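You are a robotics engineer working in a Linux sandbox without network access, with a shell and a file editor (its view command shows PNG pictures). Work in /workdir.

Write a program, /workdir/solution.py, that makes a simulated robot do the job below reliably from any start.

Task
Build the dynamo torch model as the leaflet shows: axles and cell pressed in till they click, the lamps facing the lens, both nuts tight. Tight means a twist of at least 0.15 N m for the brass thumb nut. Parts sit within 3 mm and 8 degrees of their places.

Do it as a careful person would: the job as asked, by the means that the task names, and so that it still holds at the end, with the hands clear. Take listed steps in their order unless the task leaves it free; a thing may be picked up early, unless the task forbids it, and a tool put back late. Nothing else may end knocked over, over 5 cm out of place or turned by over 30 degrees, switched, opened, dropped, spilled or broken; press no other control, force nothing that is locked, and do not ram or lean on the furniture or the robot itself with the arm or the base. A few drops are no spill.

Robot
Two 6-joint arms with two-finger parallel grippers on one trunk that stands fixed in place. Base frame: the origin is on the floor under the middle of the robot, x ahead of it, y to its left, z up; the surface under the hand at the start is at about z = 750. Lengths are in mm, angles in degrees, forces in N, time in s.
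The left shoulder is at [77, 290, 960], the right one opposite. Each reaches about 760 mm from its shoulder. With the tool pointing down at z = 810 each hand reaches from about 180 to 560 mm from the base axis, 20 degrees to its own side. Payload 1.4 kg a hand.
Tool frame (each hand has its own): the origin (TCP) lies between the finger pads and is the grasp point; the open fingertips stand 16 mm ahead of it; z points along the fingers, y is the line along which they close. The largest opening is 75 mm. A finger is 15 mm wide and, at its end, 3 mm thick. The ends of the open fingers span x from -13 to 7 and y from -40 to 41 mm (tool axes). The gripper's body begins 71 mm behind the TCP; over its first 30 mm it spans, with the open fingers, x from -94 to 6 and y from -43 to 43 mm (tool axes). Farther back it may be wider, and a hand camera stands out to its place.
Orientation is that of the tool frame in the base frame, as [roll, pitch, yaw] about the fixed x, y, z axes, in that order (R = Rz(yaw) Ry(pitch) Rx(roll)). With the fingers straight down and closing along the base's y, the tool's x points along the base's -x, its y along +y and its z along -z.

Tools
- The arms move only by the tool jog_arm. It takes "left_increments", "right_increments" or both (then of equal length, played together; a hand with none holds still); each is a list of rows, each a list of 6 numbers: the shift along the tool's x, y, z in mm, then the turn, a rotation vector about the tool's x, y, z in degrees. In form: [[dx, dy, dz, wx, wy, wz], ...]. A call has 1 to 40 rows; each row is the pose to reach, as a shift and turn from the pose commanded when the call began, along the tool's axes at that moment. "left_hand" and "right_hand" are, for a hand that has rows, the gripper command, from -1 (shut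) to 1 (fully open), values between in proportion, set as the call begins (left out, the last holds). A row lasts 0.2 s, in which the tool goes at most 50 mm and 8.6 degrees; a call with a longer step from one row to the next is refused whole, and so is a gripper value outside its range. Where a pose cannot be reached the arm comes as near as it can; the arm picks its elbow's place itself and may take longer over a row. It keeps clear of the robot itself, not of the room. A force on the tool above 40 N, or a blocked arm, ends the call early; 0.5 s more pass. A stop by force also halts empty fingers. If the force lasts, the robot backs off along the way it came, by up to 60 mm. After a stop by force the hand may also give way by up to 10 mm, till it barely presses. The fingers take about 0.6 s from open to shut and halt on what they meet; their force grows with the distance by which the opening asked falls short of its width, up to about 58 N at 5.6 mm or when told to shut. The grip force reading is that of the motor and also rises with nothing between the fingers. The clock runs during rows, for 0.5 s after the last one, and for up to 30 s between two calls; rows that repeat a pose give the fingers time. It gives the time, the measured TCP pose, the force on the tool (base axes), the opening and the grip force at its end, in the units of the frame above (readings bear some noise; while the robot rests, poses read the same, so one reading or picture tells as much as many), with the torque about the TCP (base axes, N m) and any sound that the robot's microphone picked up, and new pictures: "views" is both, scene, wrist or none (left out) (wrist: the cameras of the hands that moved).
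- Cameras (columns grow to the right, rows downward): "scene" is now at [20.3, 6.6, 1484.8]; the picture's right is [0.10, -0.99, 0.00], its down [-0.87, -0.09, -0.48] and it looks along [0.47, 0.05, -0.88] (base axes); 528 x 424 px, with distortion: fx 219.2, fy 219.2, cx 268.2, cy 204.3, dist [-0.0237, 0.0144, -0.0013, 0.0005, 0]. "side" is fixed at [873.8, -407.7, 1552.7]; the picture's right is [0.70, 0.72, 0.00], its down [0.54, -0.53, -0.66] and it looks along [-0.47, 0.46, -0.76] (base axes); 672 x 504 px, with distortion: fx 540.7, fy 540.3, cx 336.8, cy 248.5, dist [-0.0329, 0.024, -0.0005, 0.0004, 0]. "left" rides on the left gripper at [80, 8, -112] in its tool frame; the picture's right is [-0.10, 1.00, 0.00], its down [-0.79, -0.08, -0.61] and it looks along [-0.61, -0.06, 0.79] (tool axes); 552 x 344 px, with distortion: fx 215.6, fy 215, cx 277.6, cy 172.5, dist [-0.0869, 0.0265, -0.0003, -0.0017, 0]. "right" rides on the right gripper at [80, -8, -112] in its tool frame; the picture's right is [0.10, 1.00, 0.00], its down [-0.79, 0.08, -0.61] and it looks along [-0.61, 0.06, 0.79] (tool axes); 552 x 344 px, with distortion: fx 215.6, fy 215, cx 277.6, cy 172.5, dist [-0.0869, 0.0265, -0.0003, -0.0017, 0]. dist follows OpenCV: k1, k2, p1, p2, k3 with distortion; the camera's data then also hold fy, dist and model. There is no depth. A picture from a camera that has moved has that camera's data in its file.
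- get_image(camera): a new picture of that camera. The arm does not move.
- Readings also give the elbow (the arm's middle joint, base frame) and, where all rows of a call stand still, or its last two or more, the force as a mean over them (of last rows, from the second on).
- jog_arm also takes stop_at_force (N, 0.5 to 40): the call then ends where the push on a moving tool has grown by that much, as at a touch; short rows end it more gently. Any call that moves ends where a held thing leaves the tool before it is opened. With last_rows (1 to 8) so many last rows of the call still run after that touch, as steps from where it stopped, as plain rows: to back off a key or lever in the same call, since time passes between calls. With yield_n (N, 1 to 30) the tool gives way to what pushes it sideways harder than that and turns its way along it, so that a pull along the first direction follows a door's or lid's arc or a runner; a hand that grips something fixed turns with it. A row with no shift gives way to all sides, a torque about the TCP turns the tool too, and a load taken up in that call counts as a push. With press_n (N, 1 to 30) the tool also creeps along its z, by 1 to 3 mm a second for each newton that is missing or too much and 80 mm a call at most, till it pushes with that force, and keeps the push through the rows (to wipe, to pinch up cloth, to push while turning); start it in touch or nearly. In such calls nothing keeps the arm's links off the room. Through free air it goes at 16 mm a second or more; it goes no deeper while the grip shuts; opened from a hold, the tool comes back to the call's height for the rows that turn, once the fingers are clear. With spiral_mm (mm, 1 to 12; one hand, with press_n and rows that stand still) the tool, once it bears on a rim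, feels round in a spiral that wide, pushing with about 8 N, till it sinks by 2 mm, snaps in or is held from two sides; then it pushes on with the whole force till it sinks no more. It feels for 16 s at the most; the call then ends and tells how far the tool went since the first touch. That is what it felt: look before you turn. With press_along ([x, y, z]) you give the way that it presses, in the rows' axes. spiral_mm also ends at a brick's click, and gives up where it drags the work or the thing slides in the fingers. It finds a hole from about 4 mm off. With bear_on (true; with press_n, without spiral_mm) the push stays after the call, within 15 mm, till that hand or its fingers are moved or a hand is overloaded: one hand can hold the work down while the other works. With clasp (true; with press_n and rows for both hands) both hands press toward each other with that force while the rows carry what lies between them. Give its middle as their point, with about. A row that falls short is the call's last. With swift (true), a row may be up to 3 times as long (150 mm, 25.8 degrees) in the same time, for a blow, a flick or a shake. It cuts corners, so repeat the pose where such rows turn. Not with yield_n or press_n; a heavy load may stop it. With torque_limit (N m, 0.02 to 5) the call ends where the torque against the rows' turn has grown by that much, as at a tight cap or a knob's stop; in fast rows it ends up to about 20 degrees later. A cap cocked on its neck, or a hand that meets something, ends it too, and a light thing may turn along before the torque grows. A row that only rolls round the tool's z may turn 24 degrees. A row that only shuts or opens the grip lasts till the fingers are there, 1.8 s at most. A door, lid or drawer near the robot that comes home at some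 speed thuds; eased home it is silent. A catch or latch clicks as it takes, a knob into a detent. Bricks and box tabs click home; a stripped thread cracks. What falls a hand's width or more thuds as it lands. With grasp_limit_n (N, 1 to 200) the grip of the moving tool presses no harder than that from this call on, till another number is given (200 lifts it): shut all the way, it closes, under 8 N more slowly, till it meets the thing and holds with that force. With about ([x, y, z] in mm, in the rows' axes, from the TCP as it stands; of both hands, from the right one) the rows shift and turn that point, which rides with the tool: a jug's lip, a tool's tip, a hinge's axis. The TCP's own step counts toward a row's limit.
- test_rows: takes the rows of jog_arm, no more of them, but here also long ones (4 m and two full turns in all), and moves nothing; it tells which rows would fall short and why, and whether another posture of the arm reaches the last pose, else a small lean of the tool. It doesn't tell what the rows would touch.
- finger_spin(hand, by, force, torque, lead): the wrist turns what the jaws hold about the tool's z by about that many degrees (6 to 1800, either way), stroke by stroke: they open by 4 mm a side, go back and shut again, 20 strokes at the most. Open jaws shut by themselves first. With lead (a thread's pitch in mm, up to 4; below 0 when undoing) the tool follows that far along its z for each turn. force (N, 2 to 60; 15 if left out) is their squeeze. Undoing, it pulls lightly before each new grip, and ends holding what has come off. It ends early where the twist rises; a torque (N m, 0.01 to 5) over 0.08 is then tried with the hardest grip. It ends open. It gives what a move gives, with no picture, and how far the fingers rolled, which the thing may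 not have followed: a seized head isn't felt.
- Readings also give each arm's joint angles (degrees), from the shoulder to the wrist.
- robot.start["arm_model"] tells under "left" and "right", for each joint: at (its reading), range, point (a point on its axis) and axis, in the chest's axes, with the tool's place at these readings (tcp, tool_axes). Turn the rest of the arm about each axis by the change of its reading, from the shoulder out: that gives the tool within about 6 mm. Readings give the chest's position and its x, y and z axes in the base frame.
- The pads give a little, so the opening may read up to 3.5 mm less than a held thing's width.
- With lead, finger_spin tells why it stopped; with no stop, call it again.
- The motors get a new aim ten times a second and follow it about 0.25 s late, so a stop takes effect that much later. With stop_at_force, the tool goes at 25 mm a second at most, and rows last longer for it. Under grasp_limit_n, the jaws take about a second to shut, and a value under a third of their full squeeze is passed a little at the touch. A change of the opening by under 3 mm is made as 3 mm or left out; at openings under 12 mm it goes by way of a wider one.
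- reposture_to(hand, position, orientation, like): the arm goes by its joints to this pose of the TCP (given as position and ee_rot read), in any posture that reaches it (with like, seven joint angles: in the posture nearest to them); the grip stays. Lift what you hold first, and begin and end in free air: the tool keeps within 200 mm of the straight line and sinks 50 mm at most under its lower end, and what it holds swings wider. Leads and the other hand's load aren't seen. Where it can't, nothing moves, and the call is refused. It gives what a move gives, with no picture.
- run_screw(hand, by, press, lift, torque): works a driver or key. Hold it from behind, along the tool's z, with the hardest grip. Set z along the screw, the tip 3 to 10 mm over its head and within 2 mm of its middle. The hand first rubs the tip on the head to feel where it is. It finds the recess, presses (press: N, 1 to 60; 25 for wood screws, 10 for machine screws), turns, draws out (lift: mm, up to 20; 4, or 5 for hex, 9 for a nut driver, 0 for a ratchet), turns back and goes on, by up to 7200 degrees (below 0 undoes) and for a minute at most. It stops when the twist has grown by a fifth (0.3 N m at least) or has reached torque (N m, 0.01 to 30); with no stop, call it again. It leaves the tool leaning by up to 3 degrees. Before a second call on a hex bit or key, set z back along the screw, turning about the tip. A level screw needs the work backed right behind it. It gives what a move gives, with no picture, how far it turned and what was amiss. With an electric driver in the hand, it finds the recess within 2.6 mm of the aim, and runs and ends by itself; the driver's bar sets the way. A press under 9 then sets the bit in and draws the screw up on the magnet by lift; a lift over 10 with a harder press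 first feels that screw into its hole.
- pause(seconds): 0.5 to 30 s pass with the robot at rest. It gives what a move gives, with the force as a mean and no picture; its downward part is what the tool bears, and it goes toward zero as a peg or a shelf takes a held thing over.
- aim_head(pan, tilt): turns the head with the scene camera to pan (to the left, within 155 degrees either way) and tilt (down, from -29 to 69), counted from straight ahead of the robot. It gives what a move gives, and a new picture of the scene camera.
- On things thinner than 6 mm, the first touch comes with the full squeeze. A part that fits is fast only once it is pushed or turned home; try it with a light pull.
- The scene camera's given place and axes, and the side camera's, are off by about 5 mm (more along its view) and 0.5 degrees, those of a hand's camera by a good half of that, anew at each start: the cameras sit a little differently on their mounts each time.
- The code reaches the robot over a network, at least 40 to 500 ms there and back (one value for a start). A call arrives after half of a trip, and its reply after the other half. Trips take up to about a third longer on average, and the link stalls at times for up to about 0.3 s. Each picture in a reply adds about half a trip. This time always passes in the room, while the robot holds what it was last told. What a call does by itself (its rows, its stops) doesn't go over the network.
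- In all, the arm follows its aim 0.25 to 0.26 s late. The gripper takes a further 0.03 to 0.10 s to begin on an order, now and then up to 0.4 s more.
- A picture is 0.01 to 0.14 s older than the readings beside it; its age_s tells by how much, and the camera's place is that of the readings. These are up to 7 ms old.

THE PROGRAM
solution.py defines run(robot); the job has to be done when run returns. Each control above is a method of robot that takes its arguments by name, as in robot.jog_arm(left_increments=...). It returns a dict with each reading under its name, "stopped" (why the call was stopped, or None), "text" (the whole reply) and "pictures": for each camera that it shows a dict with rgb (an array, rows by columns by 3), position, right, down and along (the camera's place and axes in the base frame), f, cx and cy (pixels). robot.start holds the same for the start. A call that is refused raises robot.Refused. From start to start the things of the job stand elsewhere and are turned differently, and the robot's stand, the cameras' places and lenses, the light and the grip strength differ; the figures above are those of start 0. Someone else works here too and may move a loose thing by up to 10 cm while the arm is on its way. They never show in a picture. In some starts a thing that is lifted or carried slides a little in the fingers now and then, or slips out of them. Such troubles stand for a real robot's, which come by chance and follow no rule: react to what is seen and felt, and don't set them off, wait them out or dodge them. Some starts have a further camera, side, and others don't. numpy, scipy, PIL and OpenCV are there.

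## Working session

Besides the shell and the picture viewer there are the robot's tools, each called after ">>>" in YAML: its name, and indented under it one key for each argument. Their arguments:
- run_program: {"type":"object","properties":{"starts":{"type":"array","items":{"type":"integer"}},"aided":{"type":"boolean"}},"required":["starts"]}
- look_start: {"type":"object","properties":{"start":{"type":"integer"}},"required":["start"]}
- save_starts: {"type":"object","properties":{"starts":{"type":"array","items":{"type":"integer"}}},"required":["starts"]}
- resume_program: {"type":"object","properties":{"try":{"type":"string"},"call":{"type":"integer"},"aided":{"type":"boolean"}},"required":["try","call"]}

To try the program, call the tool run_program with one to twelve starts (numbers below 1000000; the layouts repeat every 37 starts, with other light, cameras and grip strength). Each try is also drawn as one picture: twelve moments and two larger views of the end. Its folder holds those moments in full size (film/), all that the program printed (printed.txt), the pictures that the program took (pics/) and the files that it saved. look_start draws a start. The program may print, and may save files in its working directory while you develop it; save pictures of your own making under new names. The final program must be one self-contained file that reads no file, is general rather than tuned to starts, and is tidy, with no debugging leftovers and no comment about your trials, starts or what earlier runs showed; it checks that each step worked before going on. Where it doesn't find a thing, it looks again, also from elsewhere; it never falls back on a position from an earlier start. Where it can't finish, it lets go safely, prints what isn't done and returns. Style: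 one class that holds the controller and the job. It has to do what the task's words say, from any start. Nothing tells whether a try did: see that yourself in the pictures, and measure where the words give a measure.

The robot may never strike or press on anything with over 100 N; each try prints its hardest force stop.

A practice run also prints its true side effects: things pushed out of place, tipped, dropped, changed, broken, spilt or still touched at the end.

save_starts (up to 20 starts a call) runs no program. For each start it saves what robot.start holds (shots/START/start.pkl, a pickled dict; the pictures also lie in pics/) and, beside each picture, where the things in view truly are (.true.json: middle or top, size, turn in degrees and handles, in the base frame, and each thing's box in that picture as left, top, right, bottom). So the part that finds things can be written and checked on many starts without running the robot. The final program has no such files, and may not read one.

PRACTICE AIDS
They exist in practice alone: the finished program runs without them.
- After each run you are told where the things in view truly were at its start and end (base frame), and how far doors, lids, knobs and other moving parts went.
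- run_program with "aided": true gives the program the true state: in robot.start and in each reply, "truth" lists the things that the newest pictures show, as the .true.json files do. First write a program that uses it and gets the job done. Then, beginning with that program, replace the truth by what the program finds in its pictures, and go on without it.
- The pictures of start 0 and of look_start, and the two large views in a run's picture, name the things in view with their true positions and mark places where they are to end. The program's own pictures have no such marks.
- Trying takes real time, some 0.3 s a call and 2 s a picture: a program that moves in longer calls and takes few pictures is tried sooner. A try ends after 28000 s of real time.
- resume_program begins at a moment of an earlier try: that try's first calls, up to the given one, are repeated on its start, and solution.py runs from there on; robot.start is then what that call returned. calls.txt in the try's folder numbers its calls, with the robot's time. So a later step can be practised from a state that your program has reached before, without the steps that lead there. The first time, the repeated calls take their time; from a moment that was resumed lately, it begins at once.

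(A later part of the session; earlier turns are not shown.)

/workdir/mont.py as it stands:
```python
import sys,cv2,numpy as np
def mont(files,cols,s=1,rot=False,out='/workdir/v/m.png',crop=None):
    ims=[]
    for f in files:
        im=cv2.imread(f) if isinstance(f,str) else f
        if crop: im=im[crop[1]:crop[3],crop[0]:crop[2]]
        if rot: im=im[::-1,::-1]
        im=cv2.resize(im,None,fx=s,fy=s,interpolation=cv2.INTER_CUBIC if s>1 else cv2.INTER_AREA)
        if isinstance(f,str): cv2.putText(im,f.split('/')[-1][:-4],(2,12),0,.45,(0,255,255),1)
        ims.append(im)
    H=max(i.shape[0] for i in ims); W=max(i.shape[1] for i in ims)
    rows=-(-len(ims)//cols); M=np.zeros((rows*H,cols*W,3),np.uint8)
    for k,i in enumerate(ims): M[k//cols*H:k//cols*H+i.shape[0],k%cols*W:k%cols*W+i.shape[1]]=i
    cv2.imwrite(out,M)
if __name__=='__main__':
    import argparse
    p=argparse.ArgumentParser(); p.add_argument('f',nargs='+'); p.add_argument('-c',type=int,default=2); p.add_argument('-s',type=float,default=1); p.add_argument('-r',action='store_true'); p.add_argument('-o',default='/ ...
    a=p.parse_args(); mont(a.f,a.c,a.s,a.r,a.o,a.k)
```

```bash
cd /workdir && cat src/g_plan.py src/f_space.py
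```

```text
# ---------------------------------------------------------------- planning grips

HANDS = ("left", "right")
SPINS = frames(np.zeros(3), spin(Z, np.arange(0, 360, 15)))
JAW_ROOM, RELEASE_ROOM = 10.0, 8.0


def spaced(low, high, spacing):
    return np.linspace(low, high, 1 + int(np.ceil((high - low) / spacing)))


def inside_finger(points, margin):
    """Which points of the tool's frame lie within the outline of a finger's face."""
    far = np.interp(points[..., 2], FINGER_FACE[5:0:-1, 1], FINGER_FACE[5:0:-1, 0])
    return (points[..., 2] < FINGERTIP + margin) & (points[..., 0] < 7 + margin) & (points[..., 0] > far - 1.4 * margin)


def grips_of(kind):
    """All sound ways to pinch a kind of part: the tool's poses in its frame, with their widths and merits."""
    if kind.grips is None:
        found = [grips_on(kind, hold, side, pitch) for hold in kind.holds for side in (0, 180)[:2 - kind.round]
                 for pitch in np.arange(-180, 180, 7.5)]
        kind.grips = Record(**{key: np.concatenate([vars(f)[key] for f in found]) for key in vars(found[0])})
    return kind.grips


def grips_on(kind, hold, side, pitch):
    def inner(low, high, spacing):
        inset = min(0.3 * (high - low), 5)
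        return spaced(low + inset, high - inset, spacing)

    roll, x, z, depth = (values.ravel() for values in np.meshgrid(
        (0, -6, 6, -12, 12) if kind is COVER else 0, inner(*hold.across, 15), inner(*hold.heights, 8), (-1, 1, 3, 5.5, 9)))
    axes = turn(Z * side) @ spin(Y, pitch) @ spin(X, roll) @ DOWN
    poses = frames(np.c_[x, 0 * x, z] + axes[:, :, 2] * (depth - FINGERTIP)[:, None], axes)
    face = np.stack(np.meshgrid(spaced(*hold.across, 2), 0, spaced(*hold.heights, 1)), -1).reshape(-1, 3)
    face = face[::1 + len(face) // 300]
    local = (face - poses[:, None, :3, 3]) @ axes
    patch = (np.abs(local[..., 0]) < 6.5) & (local[..., 2] < FINGERTIP - 1) & (local[..., 2] > -12)
    count = np.maximum(patch.sum(1), 1)
    middle = patch @ face / count[:, None]
    extent = np.sqrt(12 * (patch * length(face - middle[:, None]) ** 2).sum(1) / count)
    arm = length((middle - carry(inverse(hold.pose), kind.middle * (not kind.bore)))[:, :2])
    poses = hold.pose @ poses
    local = (kind.points - poses[:, None, :3, 3]) @ poses[:, :3, :3]
    aside = np.abs(local[..., 1]) - hold.width / 2
    clash = (inside_finger(local, 1.5) & (aside > 1.5) & (aside < 22 + JAW_ROOM)) | (local[..., 2] < -55)
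    keep = (extent > 3.5) & ~clash.any(1)
    merit = hold.merit + np.minimum(extent, 16) / 10 + np.minimum(depth, 5) / 15 - arm / 60 - np.abs(roll) / 12
    return Record(poses=poses[keep], widths=np.full(keep.sum(), hold.width), merits=merit[keep])


def variants_of(kind, pose):
    """All poses that look the same as this one."""
    poses = pose @ np.array(kind.twins)
    if kind.round:
        level = heading(pose[2, :2]) if abs(pose[2, 2]) < 0.99 else 0.0
        poses = (pose @ flat(0, 0, 0, level) @ SPINS[:, None] @ np.array(kind.twins)).reshape(-1, 4, 4)
    return poses


def rate_grips(arm, maps, kind, variants, lift, seating, daring):
    """The merit of each grip on each variant of a part's pose; -inf where it is out of reach or has no room.

    For seating, the hand should be more upright and opens less; daring is how many millimetres of its margin may be
    given up.
    """
    grips, (care, spare) = grips_of(kind), (2.2, RELEASE_ROOM) if seating else (1.0, JAW_ROOM)
    downward = -variants[:, 2, :3] @ grips.poses[:, :3, 2].T
    slanted = np.abs(variants[:, 2, :3] @ grips.poses[:, :3, 1].T)
    which, grip = np.nonzero((downward > 0.2) & (slanted < 0.26))
    tools = variants[which] @ grips.poses[grip]
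    room = joint_room(arm.chain, arm.errors, tools)
    room[room > 2] = np.minimum(room[room > 2], joint_room(arm.chain, arm.errors, shifted(tools[room > 2], lift * Z)))
    clear = np.full(len(tools), -np.inf)
    for width in np.unique(grips.widths):
        chosen = (room > 2) & (grips.widths[grip] == width)
        if chosen.any():
            hand = hand_points(width + spare, swept=spare)
            clear[chosen] = clearance(maps, arm.chain, tools[chosen], hand, TIGHT) + daring
    pitch = np.degrees(np.arccos(np.clip(downward[which, grip], -1, 1)))
    grazing = np.clip(0.75 - tools[:, 2, :3] @ unit(arm.mount[:3, 3]), 0, 0.6)
    merit = (np.minimum(room, 16) / 10 + np.minimum(clear, 4) / 6 - care * (pitch / 50) ** 2 - 3 * slanted[which, grip]
             - 2 * grazing)
    merits = np.full(downward.shape, -np.inf)
    merits[which, grip] = np.where(clear > 0, merit, -np.inf)
    return merits


def link(kind, start, end):
    """The best single move of a part between two rated poses: its hand, its grip and the poses that go with them."""
    merits = start.merits + grips_of(kind).merits + end.merits
    best = np.unravel_index(merits.argmax(), merits.shape)
    return Record(merit=merits[best], hand=HANDS[best[0]], index=best[1], start=start.variants[start.choices[best]],
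                  end=end.variants[end.choices[best]])


def risk(merit):
    return 1.3 + np.exp((3.7 - merit) / 1.5)


def safest_way(kind, start, rests, seat, direct):
    """The least total risk from a start to a seat, and the resting places on the way; direct is the merit of none."""
    table = np.array([stop.merits.ravel() for stop in (start, *rests, seat)], np.float32)
    risks = risk(np.array([(table + row + np.tile(grips_of(kind).merits, 2)).max(1) for row in table]))
    risks[0, -1] = risks[-1, 0] = risk(direct)
    totals, before = dijkstra(np.minimum(risks, 1e6), indices=0, return_predecessors=True)
    way, stop = [], before[-1]
    while stop > 0:
        way, stop = [rests[stop - 1]] + way, before[stop]
    return totals[-1], way


def longest_run(flags):
    """The first index and the length of the longest run of true values round a ring."""
    edges = np.flatnonzero(np.diff(np.r_[0, flags, flags, 0].astype(int)))
    firsts, counts = np.r_[edges[::2], 0], np.r_[edges[1::2] - edges[::2], 0]
    return firsts[counts.argmax()], counts.max()


# ---------------------------------------------------------------- the hand and the room that it needs

FINGERTIP = 16.0
FINGER_FACE = np.array([(7, 16), (-6, 16), (-25, -3), (-54, -33), (-95, -49), (-95, -70), (7, -70)], float)
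MAP_CORNER, MAP_SIZE = np.array([0.0, -800.0]), (900, 1600)
TIGHT, ROOMY = (1.5, 3, 8, 38), (4, 8, 16, 48)


def finger_points(face, opening, swept=0.0):
    """Points on the sides of both fingers over (x, z) points of their face, and of their pads once they have shut."""
    thick = np.clip(0.168 * (7 - face[:, 0]) + 0.36 * (FINGERTIP - face[:, 1]) - 2.5, 3, 28)
    return np.array([np.c_[face[:, 0], side * (opening / 2 + 0 * thick + out), face[:, 1]]
                     for side in (-1, 1) for out in (0, thick, -swept / 2)[:2 + bool(swept)]])


def face_samples(spacing, z0, z1):
    """Points that cover a band of a finger's face."""
    points = []
    for z in np.linspace(z0, z1, int(np.ceil((z1 - z0) / spacing)) + 1):
        far = np.interp(z, FINGER_FACE[5:0:-1, 1], FINGER_FACE[5:0:-1, 0])
        points += [(x, z) for x in np.linspace(far, 7, int(np.ceil((7 - far) / spacing)) + 1)]
    return np.array(points)


def box_points(*spans, spacing):
    """Points that cover the surface of a box."""
    axes = [np.linspace(low, high, int(np.ceil((high - low) / spacing)) + 1) for low, high in spans]
    points = np.stack(np.meshgrid(*axes), -1).reshape(-1, 3)
    return points[(points[:, :, None] == np.array(spans)).any((1, 2))]


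TIP_SAMPLES, FINGER_SAMPLES = face_samples(6.5, -4, FINGERTIP), face_samples(11, -49, -10)
BODY_POINTS = np.vstack([box_points((-94, 6), (-43, 43), (-101, -71), spacing=30),
                         box_points((68, 92), (-20, 20), (-124, -100), spacing=24),
                         np.linspace((60, 0, -120), (0, 0, -140), 5)])


def hand_points(opening, load=(), swept=0.0):
    """Points of the hand in the tool's frame, grouped by the margin that they need: tips, fingers and load, body."""
    return [finger_points(TIP_SAMPLES, opening, swept).reshape(-1, 3),
            np.vstack([finger_points(FINGER_SAMPLES, opening, swept).reshape(-1, 3), np.reshape(load, (-1, 3))]),
            np.vstack([BODY_POINTS, finger_points(FINGER_FACE[-2:], opening).reshape(-1, 3)])]


def hand_mask(view, tool, opening):
    """The pixels of a wrist picture that the hand covers."""
    mask = np.zeros(view.rgb.shape[:2], np.uint8)
    fingers = finger_points(np.delete(FINGER_FACE, 4, 0) * (1, 1), opening).reshape(2, -1, 3)
    palm = box_points((-94, 10), (-50, 50), (-80, -62), spacing=15)
    for points in (*fingers, palm):
        cv2.fillConvexPoly(mask, cv2.convexHull(np.round(project(view, carry(tool, points))).astype(np.int32)), 1)
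    return cv2.dilate(mask, np.ones((5, 5), np.uint8)) > 0


def corners_of(solid, pose):
    return carry(pose, np.vstack([np.c_[solid.start, np.full(len(solid.start), z)]
                                  for z in (solid.low[2], solid.high[2])]))


def height_map(solids):
    """The height of what stands on each square millimetre, in tenths of a millimetre."""
    heights = np.full(MAP_SIZE[::-1], 10 * TABLE_TOP, np.int16)
    for corners, solid, pose in sorted(((corners_of(*s), *s) for s in solids), key=lambda item: item[0][:, 2].max()):
        flat_points = np.round((corners[:, :2] - MAP_CORNER) * 8).astype(np.int32)
        if abs(pose[2, 2]) > 0.99:
            loops = np.split(flat_points[:len(solid.start)], solid.breaks)
        else:
            loops = [cv2.convexHull(flat_points)]
        cv2.fillPoly(heights, loops, int(10 * corners[:, 2].max()), shift=3)
    return {0: heights}


def height_at(maps, points, margin=0):
    """The greatest height within a margin of each point."""
    if margin not in maps:
        size = 2 * int(margin) + 1
        brush = cv2.getStructuringElement(cv2.MORPH_ELLIPSE if margin < 20 else cv2.MORPH_RECT, (size, size))
        maps[margin] = cv2.dilate(maps[0], brush)
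    u = np.clip((points[..., 0] - (MAP_CORNER[0] - 0.5)).astype(np.int32), 0, MAP_SIZE[0] - 1)
    v = np.clip((points[..., 1] - (MAP_CORNER[1] - 0.5)).astype(np.int32), 0, MAP_SIZE[1] - 1)
    return maps[margin][v, u] * np.float32(0.1)


def clearance(maps, chain, poses, groups, margins):
    """How far the hand and wrist stay above everything at each pose, less their margins."""
    least = np.full(len(poses), np.inf)
    joints = forward(chain, backward(chain, poses))[1]
    wrist = np.stack([joints[:, 3], joints[:, 5], joints[:, 5] + 1.5 * (joints[:, 4] - joints[:, 5]),
                      poses[:, :3] @ (-44, 0, -120, 1)], 1)
    for group, margin, lift in zip(groups, margins, TIGHT):
        alive = np.flatnonzero(least > -10)
        for batch in np.array_split(alive, 1 + len(alive) // 1500):
            local = np.c_[group, np.ones(len(group))].astype(np.float32)
            points = local @ poses[batch, :3].transpose(0, 2, 1).astype(np.float32)
            heights = height_at(maps, points, margin)
            beneath = (heights > STAND.high[2] - 8) & (points[..., 2] < STAND.low[2] - 15)
            heights[beneath] = height_at(maps, points[beneath] + OVERHANG * X, margin)
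            least[batch] = np.minimum(least[batch], (points[..., 2] - heights).min(1) - lift)
    return np.minimum(least, (wrist[..., 2] - height_at(maps, wrist, margins[3])).min(1) - TIGHT[3])
```

```bash
cd /workdir && cat src/d_models.py
```

```text
# ---------------------------------------------------------------- the things of the job (mm)

TABLE_TOP, BOARD_TOP = 750.0, 760.0
METAL = (np.nan, np.nan, np.nan)
COLOURS = dict(table=(200, 200, 200), board=(215, 195, 155), brown=(144, 112, 86), blue=(76, 119, 179), steel=METAL,
               orange=(225, 115, 65), black=(55, 55, 58), white=(225, 225, 225), copper=(175, 100, 55),
               grey=(80, 80, 84), yellow=(195, 170, 90), red=(190, 50, 45), green=(55, 135, 70),
               amber=(205, 188, 120), glass=(125, 165, 170), brass=(190, 145, 45), hand=(45, 45, 47),
               hole=(60, 58, 55), silver=(170, 170, 170))

# The case's frame: x toward the lens, y away from the lever's side, z up from what it stands on.
FLOOR = 26.0
HOLE_A, HOLE_B, HOLE_LEVER = (-70.3, 17.1), (-18.0, 31.7), (15.2, -24.0)
STUDS, CELL_RING = ((-128.8, 12.4), (62.35, 12.4)), (30.2, 40.4)


def disc(radius, z0, z1, colour, bore=0.0, at=(0.0, 0.0)):
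    return prism(circle(radius, *at), z0, z1, colour, [circle(bore, *at)] if bore else [])


def block(x0, x1, y0, y1, z0, z1, colour, wall=0.0, spacing=2.0):
    hollow = [oblong(x0 + wall, x1 - wall, y0 + wall, y1 - wall)] if wall else []
    return prism(oblong(x0, x1, y0, y1), z0, z1, colour, hollow, spacing=spacing)


def case_shape():
    outer, inner = oblong(-145.8, 145.8, -42.9, 67.7, 14.1), oblong(-142.7, 142.7, -39.8, 64.6, 10.9)
    rim = np.vstack([[4.2, -42.9], outer, [-75.6, -42.9], [-75.6, -39.8], inner[::-1], [4.2, -39.8]])
    holes = [circle(4.3, *at) for at in (HOLE_A, HOLE_B, HOLE_LEVER)]
    return [block(-155, 155, -78, 78, 2.4, FLOOR - 8, "brown", spacing=3),
            prism(outer, FLOOR - 8, FLOOR, "blue", holes, spacing=3),
            prism(rim, FLOOR, FLOOR + 8.6, "blue", spacing=3),
            block(42.5, 74.2, -34.8, -13.4, FLOOR, FLOOR + 8.1, "blue", 2.6, 3),
            *(block(x0, x1, -16.1, 40.8, FLOOR, FLOOR + 10.9, "blue", 2.6, 3)
              for x0, x1 in ((77.0, 94.0), (99.1, 126.0), (128.3, 140.0))),
            disc(14.7, FLOOR, FLOOR + 7.7, "blue", 11.8, CELL_RING),
            *(disc(2.9, FLOOR, FLOOR + 64.5, "steel", at=at) for at in STUDS),
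            *(disc(2.7, FLOOR - 8, FLOOR + 10.8, "steel", at=at) for at in ((-85.4, -47.7), (-82.8, -70.7)))]


CASE = case_shape()

# The board's frame lies on its top, with the axes of the robot's base when it stands square.
CUPS = ((132, -215), (132, -270), (132, -325))
BOARD = [block(-163, 177, -378, 378, -10, 0, "board", spacing=6),
         *(disc(8.6, 0, 16, "board", 5.6, at) for at in CUPS),
         *(disc(2.5, 0, 10, "board", at=(67, y)) for y in (-215, -270)),
         *(block(-46.7, 10.7, y - half, y + half, 0, 9, "board", 2.4)
           for y, half in ((-210, 8.4), (-275, 13.5), (-340, 6))),
         *(block(105, 169, y - 4, y + 4, 0, 14, "board") for y in (-60, 60))]
CLUTTER = [block(70, 300, -680, -433, -10, 16, "board"), block(-110, 90, -660, -455, -10, 50, "red"),
           block(235, 420, 255, 460, -10, 70, "orange"), block(280, 600, -900, 900, -10, 500, "white")]
TABLE = block(-205, 235, -445, 460, -30, -10, "table", spacing=6)
BLANKET = block(-230, 235, -430, 460, 0, 52, "table", spacing=50)
STAND = block(-200, 166, -435, 435, 805, 866, "black", spacing=50)
OVERHANG = 12.0
COLUMNS = [disc(radius, 866, 1500, "black", at=(x, y)) for radius, x, y in ((78, 60, -300), (95, 0, 0), (78, 60, 300))]


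# A part's frame lies in the middle of its underside, with the axes of the case when it is fitted.
SIDEWAYS = frame(axes=np.array([Y, Z, X]).T)
HALF_TURN, UPSIDE_DOWN = turn(Z * 180), turn(Y * 180)
ON_SIDE, ON_FACE = turn(X * 90), turn(Y * 90)
LEVER_HANDLE = flat(0, 0, 0, 199.5)


def stub(radius, x0, x1, colour, y, z):
    return prism(circle(radius, y, z), x0, x1, colour, pose=SIDEWAYS)


def arc(radius, first, last, count):
    angle = np.radians(np.linspace(first, last, count))
    return radius * np.c_[np.cos(angle), np.sin(angle)]


def lever_shape():
    outline = np.vstack([arc(11.6, 37, 323, 16), arc(69.5, -5.8, -53.2, 9), arc(83.2, -53.2, -4.8, 9),
                         arc(7, -90, 90, 7) + (118.4, 0)])
    return [prism(outline, 0, 10, "orange", [circle(4.1)], LEVER_HANDLE)]


def surface_points(shape, spacing):
    """Points on the rims and sides of a shape."""
    points = []
    for solid in shape:
        rim = solid.rim[::max(1, round(spacing / solid.spacing))]
        for z in np.linspace(solid.low[2], solid.high[2], 2 + int((solid.high[2] - solid.low[2]) / (2 * spacing))):
            points.append(carry(solid.pose, np.c_[rim, np.full(len(rim), z)]))
    return np.vstack(points)


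def make_kind(name, shape, holds, round=False, twins=(), lookalikes=(), marks=(), lying=(), colour=None, bore=0.0,
              clarity=0.75, body=None, stubby=False):
    """A kind of part.

    holds are the places where it can be pinched. twins are the turns that leave it the same, lookalikes those that
    only its marks tell apart, and lying those that bring it to its other ways of resting. clarity is the share of
    its edges that good pictures show. body is its solid core, where teeth make it look wider. A stubby part has
    much the same edges however it lies.
    """
    points = surface_points(body or shape, 4 if len(shape[0].rim) < 150 else 8)
    middle = (points.min(0) + points.max(0)) / 2

    def about_middle(turns):
        return [frame(middle - axes @ middle, axes) for axes in (np.eye(3), *turns)]

    return Record(name=name, shape=shape, holds=holds, round=round, points=points, middle=middle, marks=marks,
                  height=points[:, 2].max(), radius=length(points - middle).max(), twins=about_middle(twins),
                  lookalikes=about_middle(lookalikes), attitudes=[np.eye(3), *lying], colour=colour or shape[0].colour,
                  rests=[axes @ other for axes in (np.eye(3), *lying) if np.abs(axes).max(0).min() > 0.99
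                         for other in (np.eye(3), *lookalikes)],
                  bore=bore, clarity=clarity, toothed=bool(body), stubby=stubby, grips=None)


def spot_mark(pose, inner, outer, contrast):
    """A round spot on the face whose normal is the pose's z: a ring within it differs from a ring round it."""
    rings = np.vstack([arc(radius, 0, 330, 12) for radius in (inner, outer)])
    return Record(points=carry(pose, np.c_[rings, np.zeros(24)]), weights=np.repeat([1, -1], 12) / 12,
                  normal=pose[:3, 2], contrast=contrast)


def rib_mark(pose, halves, period, contrast):
    """Ribs that run along y on the face whose normal is the pose's z."""
    x, y = (values.ravel() for values in np.meshgrid(*(np.linspace(-half, half, 4 * half + 1) for half in halves)))
    wave = np.exp(2j * np.pi * x / period) * np.cos(0.5 * np.pi * x / halves[0])
    return Record(points=carry(pose, np.c_[x, y, 0 * x]), weights=2 * (wave - wave.mean()) / np.abs(wave).sum(),
                  normal=pose[:3, 2], contrast=contrast)


def hold(width, axis, across, heights, pose=None, merit=0.0):
    """Two faces that lie a width apart along x or y: their extent the other way, and upward."""
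    return Record(width=width, across=across, heights=heights, merit=merit,
                  pose=(np.eye(4) if pose is None else pose) @ flat(0, 0, 0, 90 * (axis == "x")))


def wheel(name, radius, height, colour, bore=0.0, shape=None, clarity=0.75, teeth=0.0):
    return make_kind(name, shape or [disc(radius + teeth, 0, height, colour, bore)],
                     [hold(2 * radius, "y", (0, 0), (0, height))], round=True, twins=[UPSIDE_DOWN],
                     lying=[ON_FACE] * (radius < 20), colour=colour, bore=bore, clarity=clarity,
                     body=[disc(radius, 0, height, colour)] if teeth else None)


def box_holds(length_x, length_y, height):
    return [hold(length_x, "x", (-length_y / 2, length_y / 2), (0, height)),
            hold(length_y, "y", (-length_x / 2, length_x / 2), (0, height))]


AXLE = wheel("axle", 4, 54, "steel", shape=[disc(3.6, 0, 54, "steel")], clarity=0.62)
AXLE_END = [disc(3.6, 38, 54, "steel")]
COIL = wheel("coil", 22, 11, "copper", 4.1, [disc(22, 0, 1.6, "grey"), disc(20, 1.6, 9.4, "copper"),
                                             disc(22, 9.4, 11, "grey", 4.1), disc(18.2, -0.05, 11.05, "copper", 8.8)])
BLACK_PINION = wheel("black pinion", 11.4, 24, "black", 4.3, clarity=0.62, teeth=1.5)
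WHITE_PINION = wheel("white pinion", 11.2, 14, "white", 4.3, clarity=0.58, teeth=1.5)
FLYWHEEL = wheel("flywheel", 26.8, 12, "steel", 4.1)
SLEEVE = wheel("sleeve", 7.9, 48, "black", 3.3)
LEVER = make_kind("lever", lever_shape(), [hold(14, "y", (14, 66), (0, 10), LEVER_HANDLE),
                                           hold(14, "y", (86, 118), (0, 10), LEVER_HANDLE)],
                  lying=[UPSIDE_DOWN], bore=4.1)
GEAR = make_kind("yellow gear", [disc(43.2, 0, 8.3, "yellow"), disc(11.1, 8.3, 19, "yellow", 4.1)],
                 [hold(22, "y", (0, 0), (8.3, 19))], round=True, bore=4.1, clarity=0.5)
SWITCH = make_kind("switch", [block(-12, 12, -7, 7, 0, 20.3, "red")], box_holds(24, 14, 20), twins=[HALF_TURN],
                   lookalikes=[UPSIDE_DOWN], marks=[rib_mark(frame((0, 0, 20.3)), (10, 4), 4.2, 0.012)],
                   lying=[ON_SIDE, ON_FACE], stubby=True)
CELL = make_kind("cell", [disc(10.8, 0, 23.5, "green"), disc(7.3, 23.5, 24.5, "steel")],
                 [hold(22, "y", (0, 0), (0, 23.5))], round=True, lookalikes=[UPSIDE_DOWN],
                 marks=[spot_mark(frame((0, 0, 24)), 3.5, 9, 0.17)], lying=[ON_FACE])
LAMP_BOARD = make_kind("lamp board", [block(-4.9, 4.9, -25, 25, 0, 11.7, "black"),
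                                      block(-1.5, 1.5, -25, 25, 11.7, 40, "green"),
                                      *(stub(3.9, 1.5, 11, "white", y, 24.7) for y in (-15, 0, 15))],
                       [hold(50, "y", (-1.5, 1.5), (0, 40))], lying=[ON_FACE, ON_FACE.T], colour="green", clarity=0.6)
REFLECTOR = make_kind("reflector", [block(-10, 10, -25, 25, 0, 36, "steel")], box_holds(20, 50, 36),
                      lookalikes=[HALF_TURN, UPSIDE_DOWN, HALF_TURN @ UPSIDE_DOWN], lying=[ON_FACE],
                      marks=[spot_mark(frame((10 * side, y, 24.4), turn(Y * 90 * side)), inner, outer, 0.2)
                             for side, inner, outer in ((1, 4.8, 7.8), (-1, 1.2, 5)) for y in (-15, 0, 15)])
LENS = make_kind("lens", [block(-2.5, 2.5, -25, 25, 0, 40, "amber")],
                 [hold(5, "x", (-25, 25), (0, 40)), hold(50, "y", (-2.5, 2.5), (0, 40), merit=-1.5)],
                 twins=[HALF_TURN, UPSIDE_DOWN, HALF_TURN @ UPSIDE_DOWN], lying=[ON_FACE], clarity=0.62)
COVER = make_kind("cover", [prism(oblong(-110, 110, -27, 27, 12), 0, 5, "glass", [circle(3.5, x) for x in (-95.5, 95.5)])],
                  [hold(54, "y", (-60, 60), (0, 5))], twins=[HALF_TURN, UPSIDE_DOWN, HALF_TURN @ UPSIDE_DOWN],
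                  clarity=0.62)
NUT = make_kind("nut", [disc(12, 6, 15, "brass", 3), disc(5.5, 0, 6, "brass", 3)], [hold(24, "y", (0, 0), (6, 15))],
                round=True, lying=[turn(Y * 42), ON_FACE, UPSIDE_DOWN], bore=3.0, clarity=0.68, stubby=True)


def make_step(kind, place, z, travel, click=False):
    """One part's place in the case's frame; it is guided over the last millimetres of its travel down to it."""
    span = 0 if kind.round or kind is LEVER else np.abs(kind.points[:, :2]).max()
    return Record(kind=kind, seat=frame((*place, z)), travel=travel, click=click, span=span, part=None, done=False,
                  rocks=z + travel == AXLE_TOP)


AXLE_TOP, STUD_TOP, COVER_TOP, THREAD = FLOOR + 46, FLOOR + 64.5, FLOOR + 53, 5.0
LEAFLET = [*((AXLE, hole, FLOOR - 8, 8, True) for hole in (HOLE_A, HOLE_B, HOLE_LEVER)),
           *((kind, hole, z, AXLE_TOP - z) for kind, hole, z in (
               (COIL, HOLE_B, FLOOR), (BLACK_PINION, HOLE_A, FLOOR), (LEVER, HOLE_LEVER, FLOOR),
               (FLYWHEEL, HOLE_B, FLOOR + 11), (GEAR, HOLE_A, FLOOR + 24), (WHITE_PINION, HOLE_B, FLOOR + 23))),
           (SWITCH, (58.35, -24.1), FLOOR, 8.1), (CELL, CELL_RING, FLOOR, 7.7, True),
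           *((kind, (x, 12.35), FLOOR, 10.9) for kind, x in ((LAMP_BOARD, 85.5), (REFLECTOR, 112.55), (LENS, 134.15))),
           *((SLEEVE, stud, FLOOR, STUD_TOP - FLOOR) for stud in STUDS),
           (COVER, np.mean(STUDS, 0), FLOOR + 48, STUD_TOP - FLOOR - 48),
           *((NUT, stud, COVER_TOP + THREAD, STUD_TOP - COVER_TOP - THREAD) for stud in STUDS)]

# The holders on the board, and the order in which loose parts are looked for: the most distinct ones first.
HOLDERS = [*((AXLE, flat(*cup, 0)) for cup in CUPS), (LENS, flat(-18, -340, 0, -90)), (COVER, flat(137, 0, 14, -90))]
SEARCH_ORDER = [COVER, LEVER, GEAR, COIL, SWITCH, CELL, LAMP_BOARD, NUT, LENS, BLACK_PINION, SLEEVE, WHITE_PINION,
                FLYWHEEL, REFLECTOR, AXLE]
```

```bash
cd /workdir && cat ds.py t96.py t82.py replay.py | cut -c1-260
```

```text
exec(open('/workdir/replay.py').read())
import re,functools
@functools.lru_cache(4)
def index(run):
    C=calls(run); gi=[c[0] for c in C if c[1]=='get_image']
    F=sorted([f for f in glob.glob(f'/workdir/runs/{run}/pics/*.json') if f.endswith(('left.json','right.json')) and not os.path.basename(f).startswith('000')],key=lambda f:int(os.path.basename(f).split('_')[0]))
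    return {c[0]:c for c in C},dict(zip(gi,F))
def view_of(b,run,n):
    C,F=index(run); f=F[n]; hand=f.split('_')[-1][:-5]; d=json.load(open(f)); d['rgb']=cv2.imread(f[:-5]+'.png')[...,::-1]
    arm=b.arms[hand]; last=None
    for k in range(max(1,n-12),n):
        if C[k][1]=='jog_arm':
            b.reply={**b.reply,**C[k][3]}; a=b.angles(hand)[0]
            if last is not None: arm.slack=np.clip(arm.slack+(a-last)/USUAL_ERRORS[PLAY],-1,1)
            last=a
    b.robot.get_image=lambda camera:{'pictures':{hand:d}}
    return b.look(hand)
def inspections(pattern,kindname):
    for d in sorted(glob.glob('/workdir/runs/'+pattern)):
        run=d.split('/')[-1]
        if not os.path.exists(d+'/calls.pkl'): continue
        for l in open(d+'/log.txt'):
            m=re.match(r'\s*#(\d+) inspected %s m([\d.]+) \[(.*?)\] t(\d+)'%kindname,l)
            if m: yield Record(run=run,n=int(m[1]),merit=float(m[2]),centre=np.array(m[3].split(),float),tilt=int(m[4]))
def setup(e,kind):
    b=state_before(e.run,e.n); C,F=index(e.run)
    for a in b.arms.values(): a.part=None
    for p in b.parts:
        if p.kind is kind and p.step is None: p.pose=None
        p.hand=None
    ns=[k for k in F if k<=e.n][-3:]
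    views=[view_of(b,e.run,k) for k in ns]
    T=[t for k in ns for t in C[k][3].get('truth',[]) if NAMES.get(kind.name,kind.name) in t['name'] and length(np.array(t['centre'])-e.centre)<40]
    return b,views,near(b.solids(),e.centre,kind.radius+90),b.ground(),(T[-1] if T else None)
def tile(view,kind,pose,around,label=''):
    p=carry(pose,kind.middle); rr=max(8,int((kind.radius+8)*215/length(view.pose[:3,3]-p)))
    im=draw(view,[(kind.shape,pose,around)],60/rr,around_pt(view,p,rr)); im=cv2.resize(im,(120,120)); cv2.putText(im,label,(1,10),0,.36,(0,0,255)); return im
def sheet(ims,cols,out='v/m.png'):
    ims=ims+[0*ims[0]]*(-len(ims)%cols); cv2.imwrite(out,np.vstack([np.hstack(ims[k:k+cols]) for k in range(0,len(ims),cols)]))
exec(open('t82.py').read().split("for run,n,k in")[0])
b=state_before('047_start61',724,D); b.robot=Mock(b); b.robot.truth={}
part=b.arms['right'].part; way=part.way
print(b.setbacks,part.kind.name,way.end[:3,3], len(b.missing()))
b.map_room()
try: b.travel('right',shifted(way.end@inverse(part.grip),20*Z))
except Exception as e: print(repr(e))
hand='right'; arm=b.arms[hand]; groups=hand_points(b.opening(hand),b.load_points(hand))
hr=lambda ang: clearance(b.sky,arm.chain,true_tool(arm.chain,arm.errors,ang),groups,ROOMY)-arm.doubt
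A=np.array([29,17,83,84,104,-74.]); E=np.array([34,66,35,77,74,96.]); H=np.r_[34,HUB_POSTURE[1:]]
print(arm.chain.limits.T)
for p,q in ((A,E),(A,H),(H,E),(A,np.r_[H[:5],-74]),(np.r_[H[:5],-74],np.r_[H[:5],96]),(np.r_[H[:5],96],E)):
    L=np.linspace(p,q,14); print(hr(L).round(), true_tool(arm.chain,arm.errors,L)[[0,6,-1],:3,3].round().tolist())
exec(open('mock.py').read().split("if __name__")[0])
def dbg(b,hand,goal):
    arm,start,groups=b.arms[hand],b.tool(hand),hand_points(b.opening(hand),b.load_points(hand))
    hr=lambda ang: clearance(b.sky,arm.chain,true_tool(arm.chain,arm.errors,ang),groups,ROOMY)-arm.doubt
    for name,pose in (('start',start),('goal',goal)):
        poses=shifted(pose,np.arange(0,200,5.)[:,None]*Z); jr=joint_room(arm.chain,arm.errors,poses); n=np.cumprod(np.r_[True,jr[1:]>.5]).sum()
        ang=motor_angles(arm.chain,arm.errors,poses[:n]); print(name,pose[:3,3].round(),ang[0].round(),'->',ang[-1].round(),'n',n,hr(ang).round())
class D(B):
    def save(s,**k): pass
    def route(s,hand,goal):
        p=super().route(hand,goal)
        if p is None: print('NO WAY',hand,'missing',len(s.missing())); dbg(s,hand,goal)
        return p
for run,n,k in (('046_start7',32,1),('046_start36',116,12)):
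    b=state_before(run,n,D); b.robot=Mock(b); b.robot.truth={}
    way=b.plan(b.steps[k])
    try: b.pick(way)
    except Exception as e: print(repr(e))
import os; os.environ['OPENBLAS_NUM_THREADS']='1'
exec(open('/workdir/devjob.py').read())
import json
from mont import mont
def LOG(*a): builtins.print(*a,flush=True)
def state_before(run,n,cls=None):
    A=sorted(glob.glob(f'/workdir/runs/{run}/st/s*.pkl')); f=([A[0]]+[f for f in A if int(f[-8:-4])<=n])[-1]
    b=load(cls or B,f); b.robot=Record(n=n); return b
def view_at(b,run,n,opening=None):
    calls=[int(l.split()[0]) for l in open(f'/workdir/runs/{run}/calls.txt') if 'get_image' in l]
    F=sorted([f for f in glob.glob(f'/workdir/runs/{run}/pics/*.json') if f.endswith(('left.json','right.json')) and not os.path.basename(f).startswith('000')],key=lambda f:int(os.path.basename(f).split('_')[0]))
    f=F[calls.index(n)]; hand=f.split('_')[-1][:-5]; d=json.load(open(f)); d['rgb']=cv2.imread(f[:-5]+'.png')[...,::-1]
    read=make_view(d).pose@inverse(b.arms[hand].mount)
    b.reply={**b.reply,hand+'_position':read[:3,3],hand+'_ee_rot':Rotation.from_matrix(read[:3,:3]).as_euler('xyz',degrees=True)}
    if opening is not None: b.reply[hand+'_gripper_width']=opening
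    b.robot.get_image=lambda camera:{'pictures':{hand:d}}
    return hand,b.look(hand)
```

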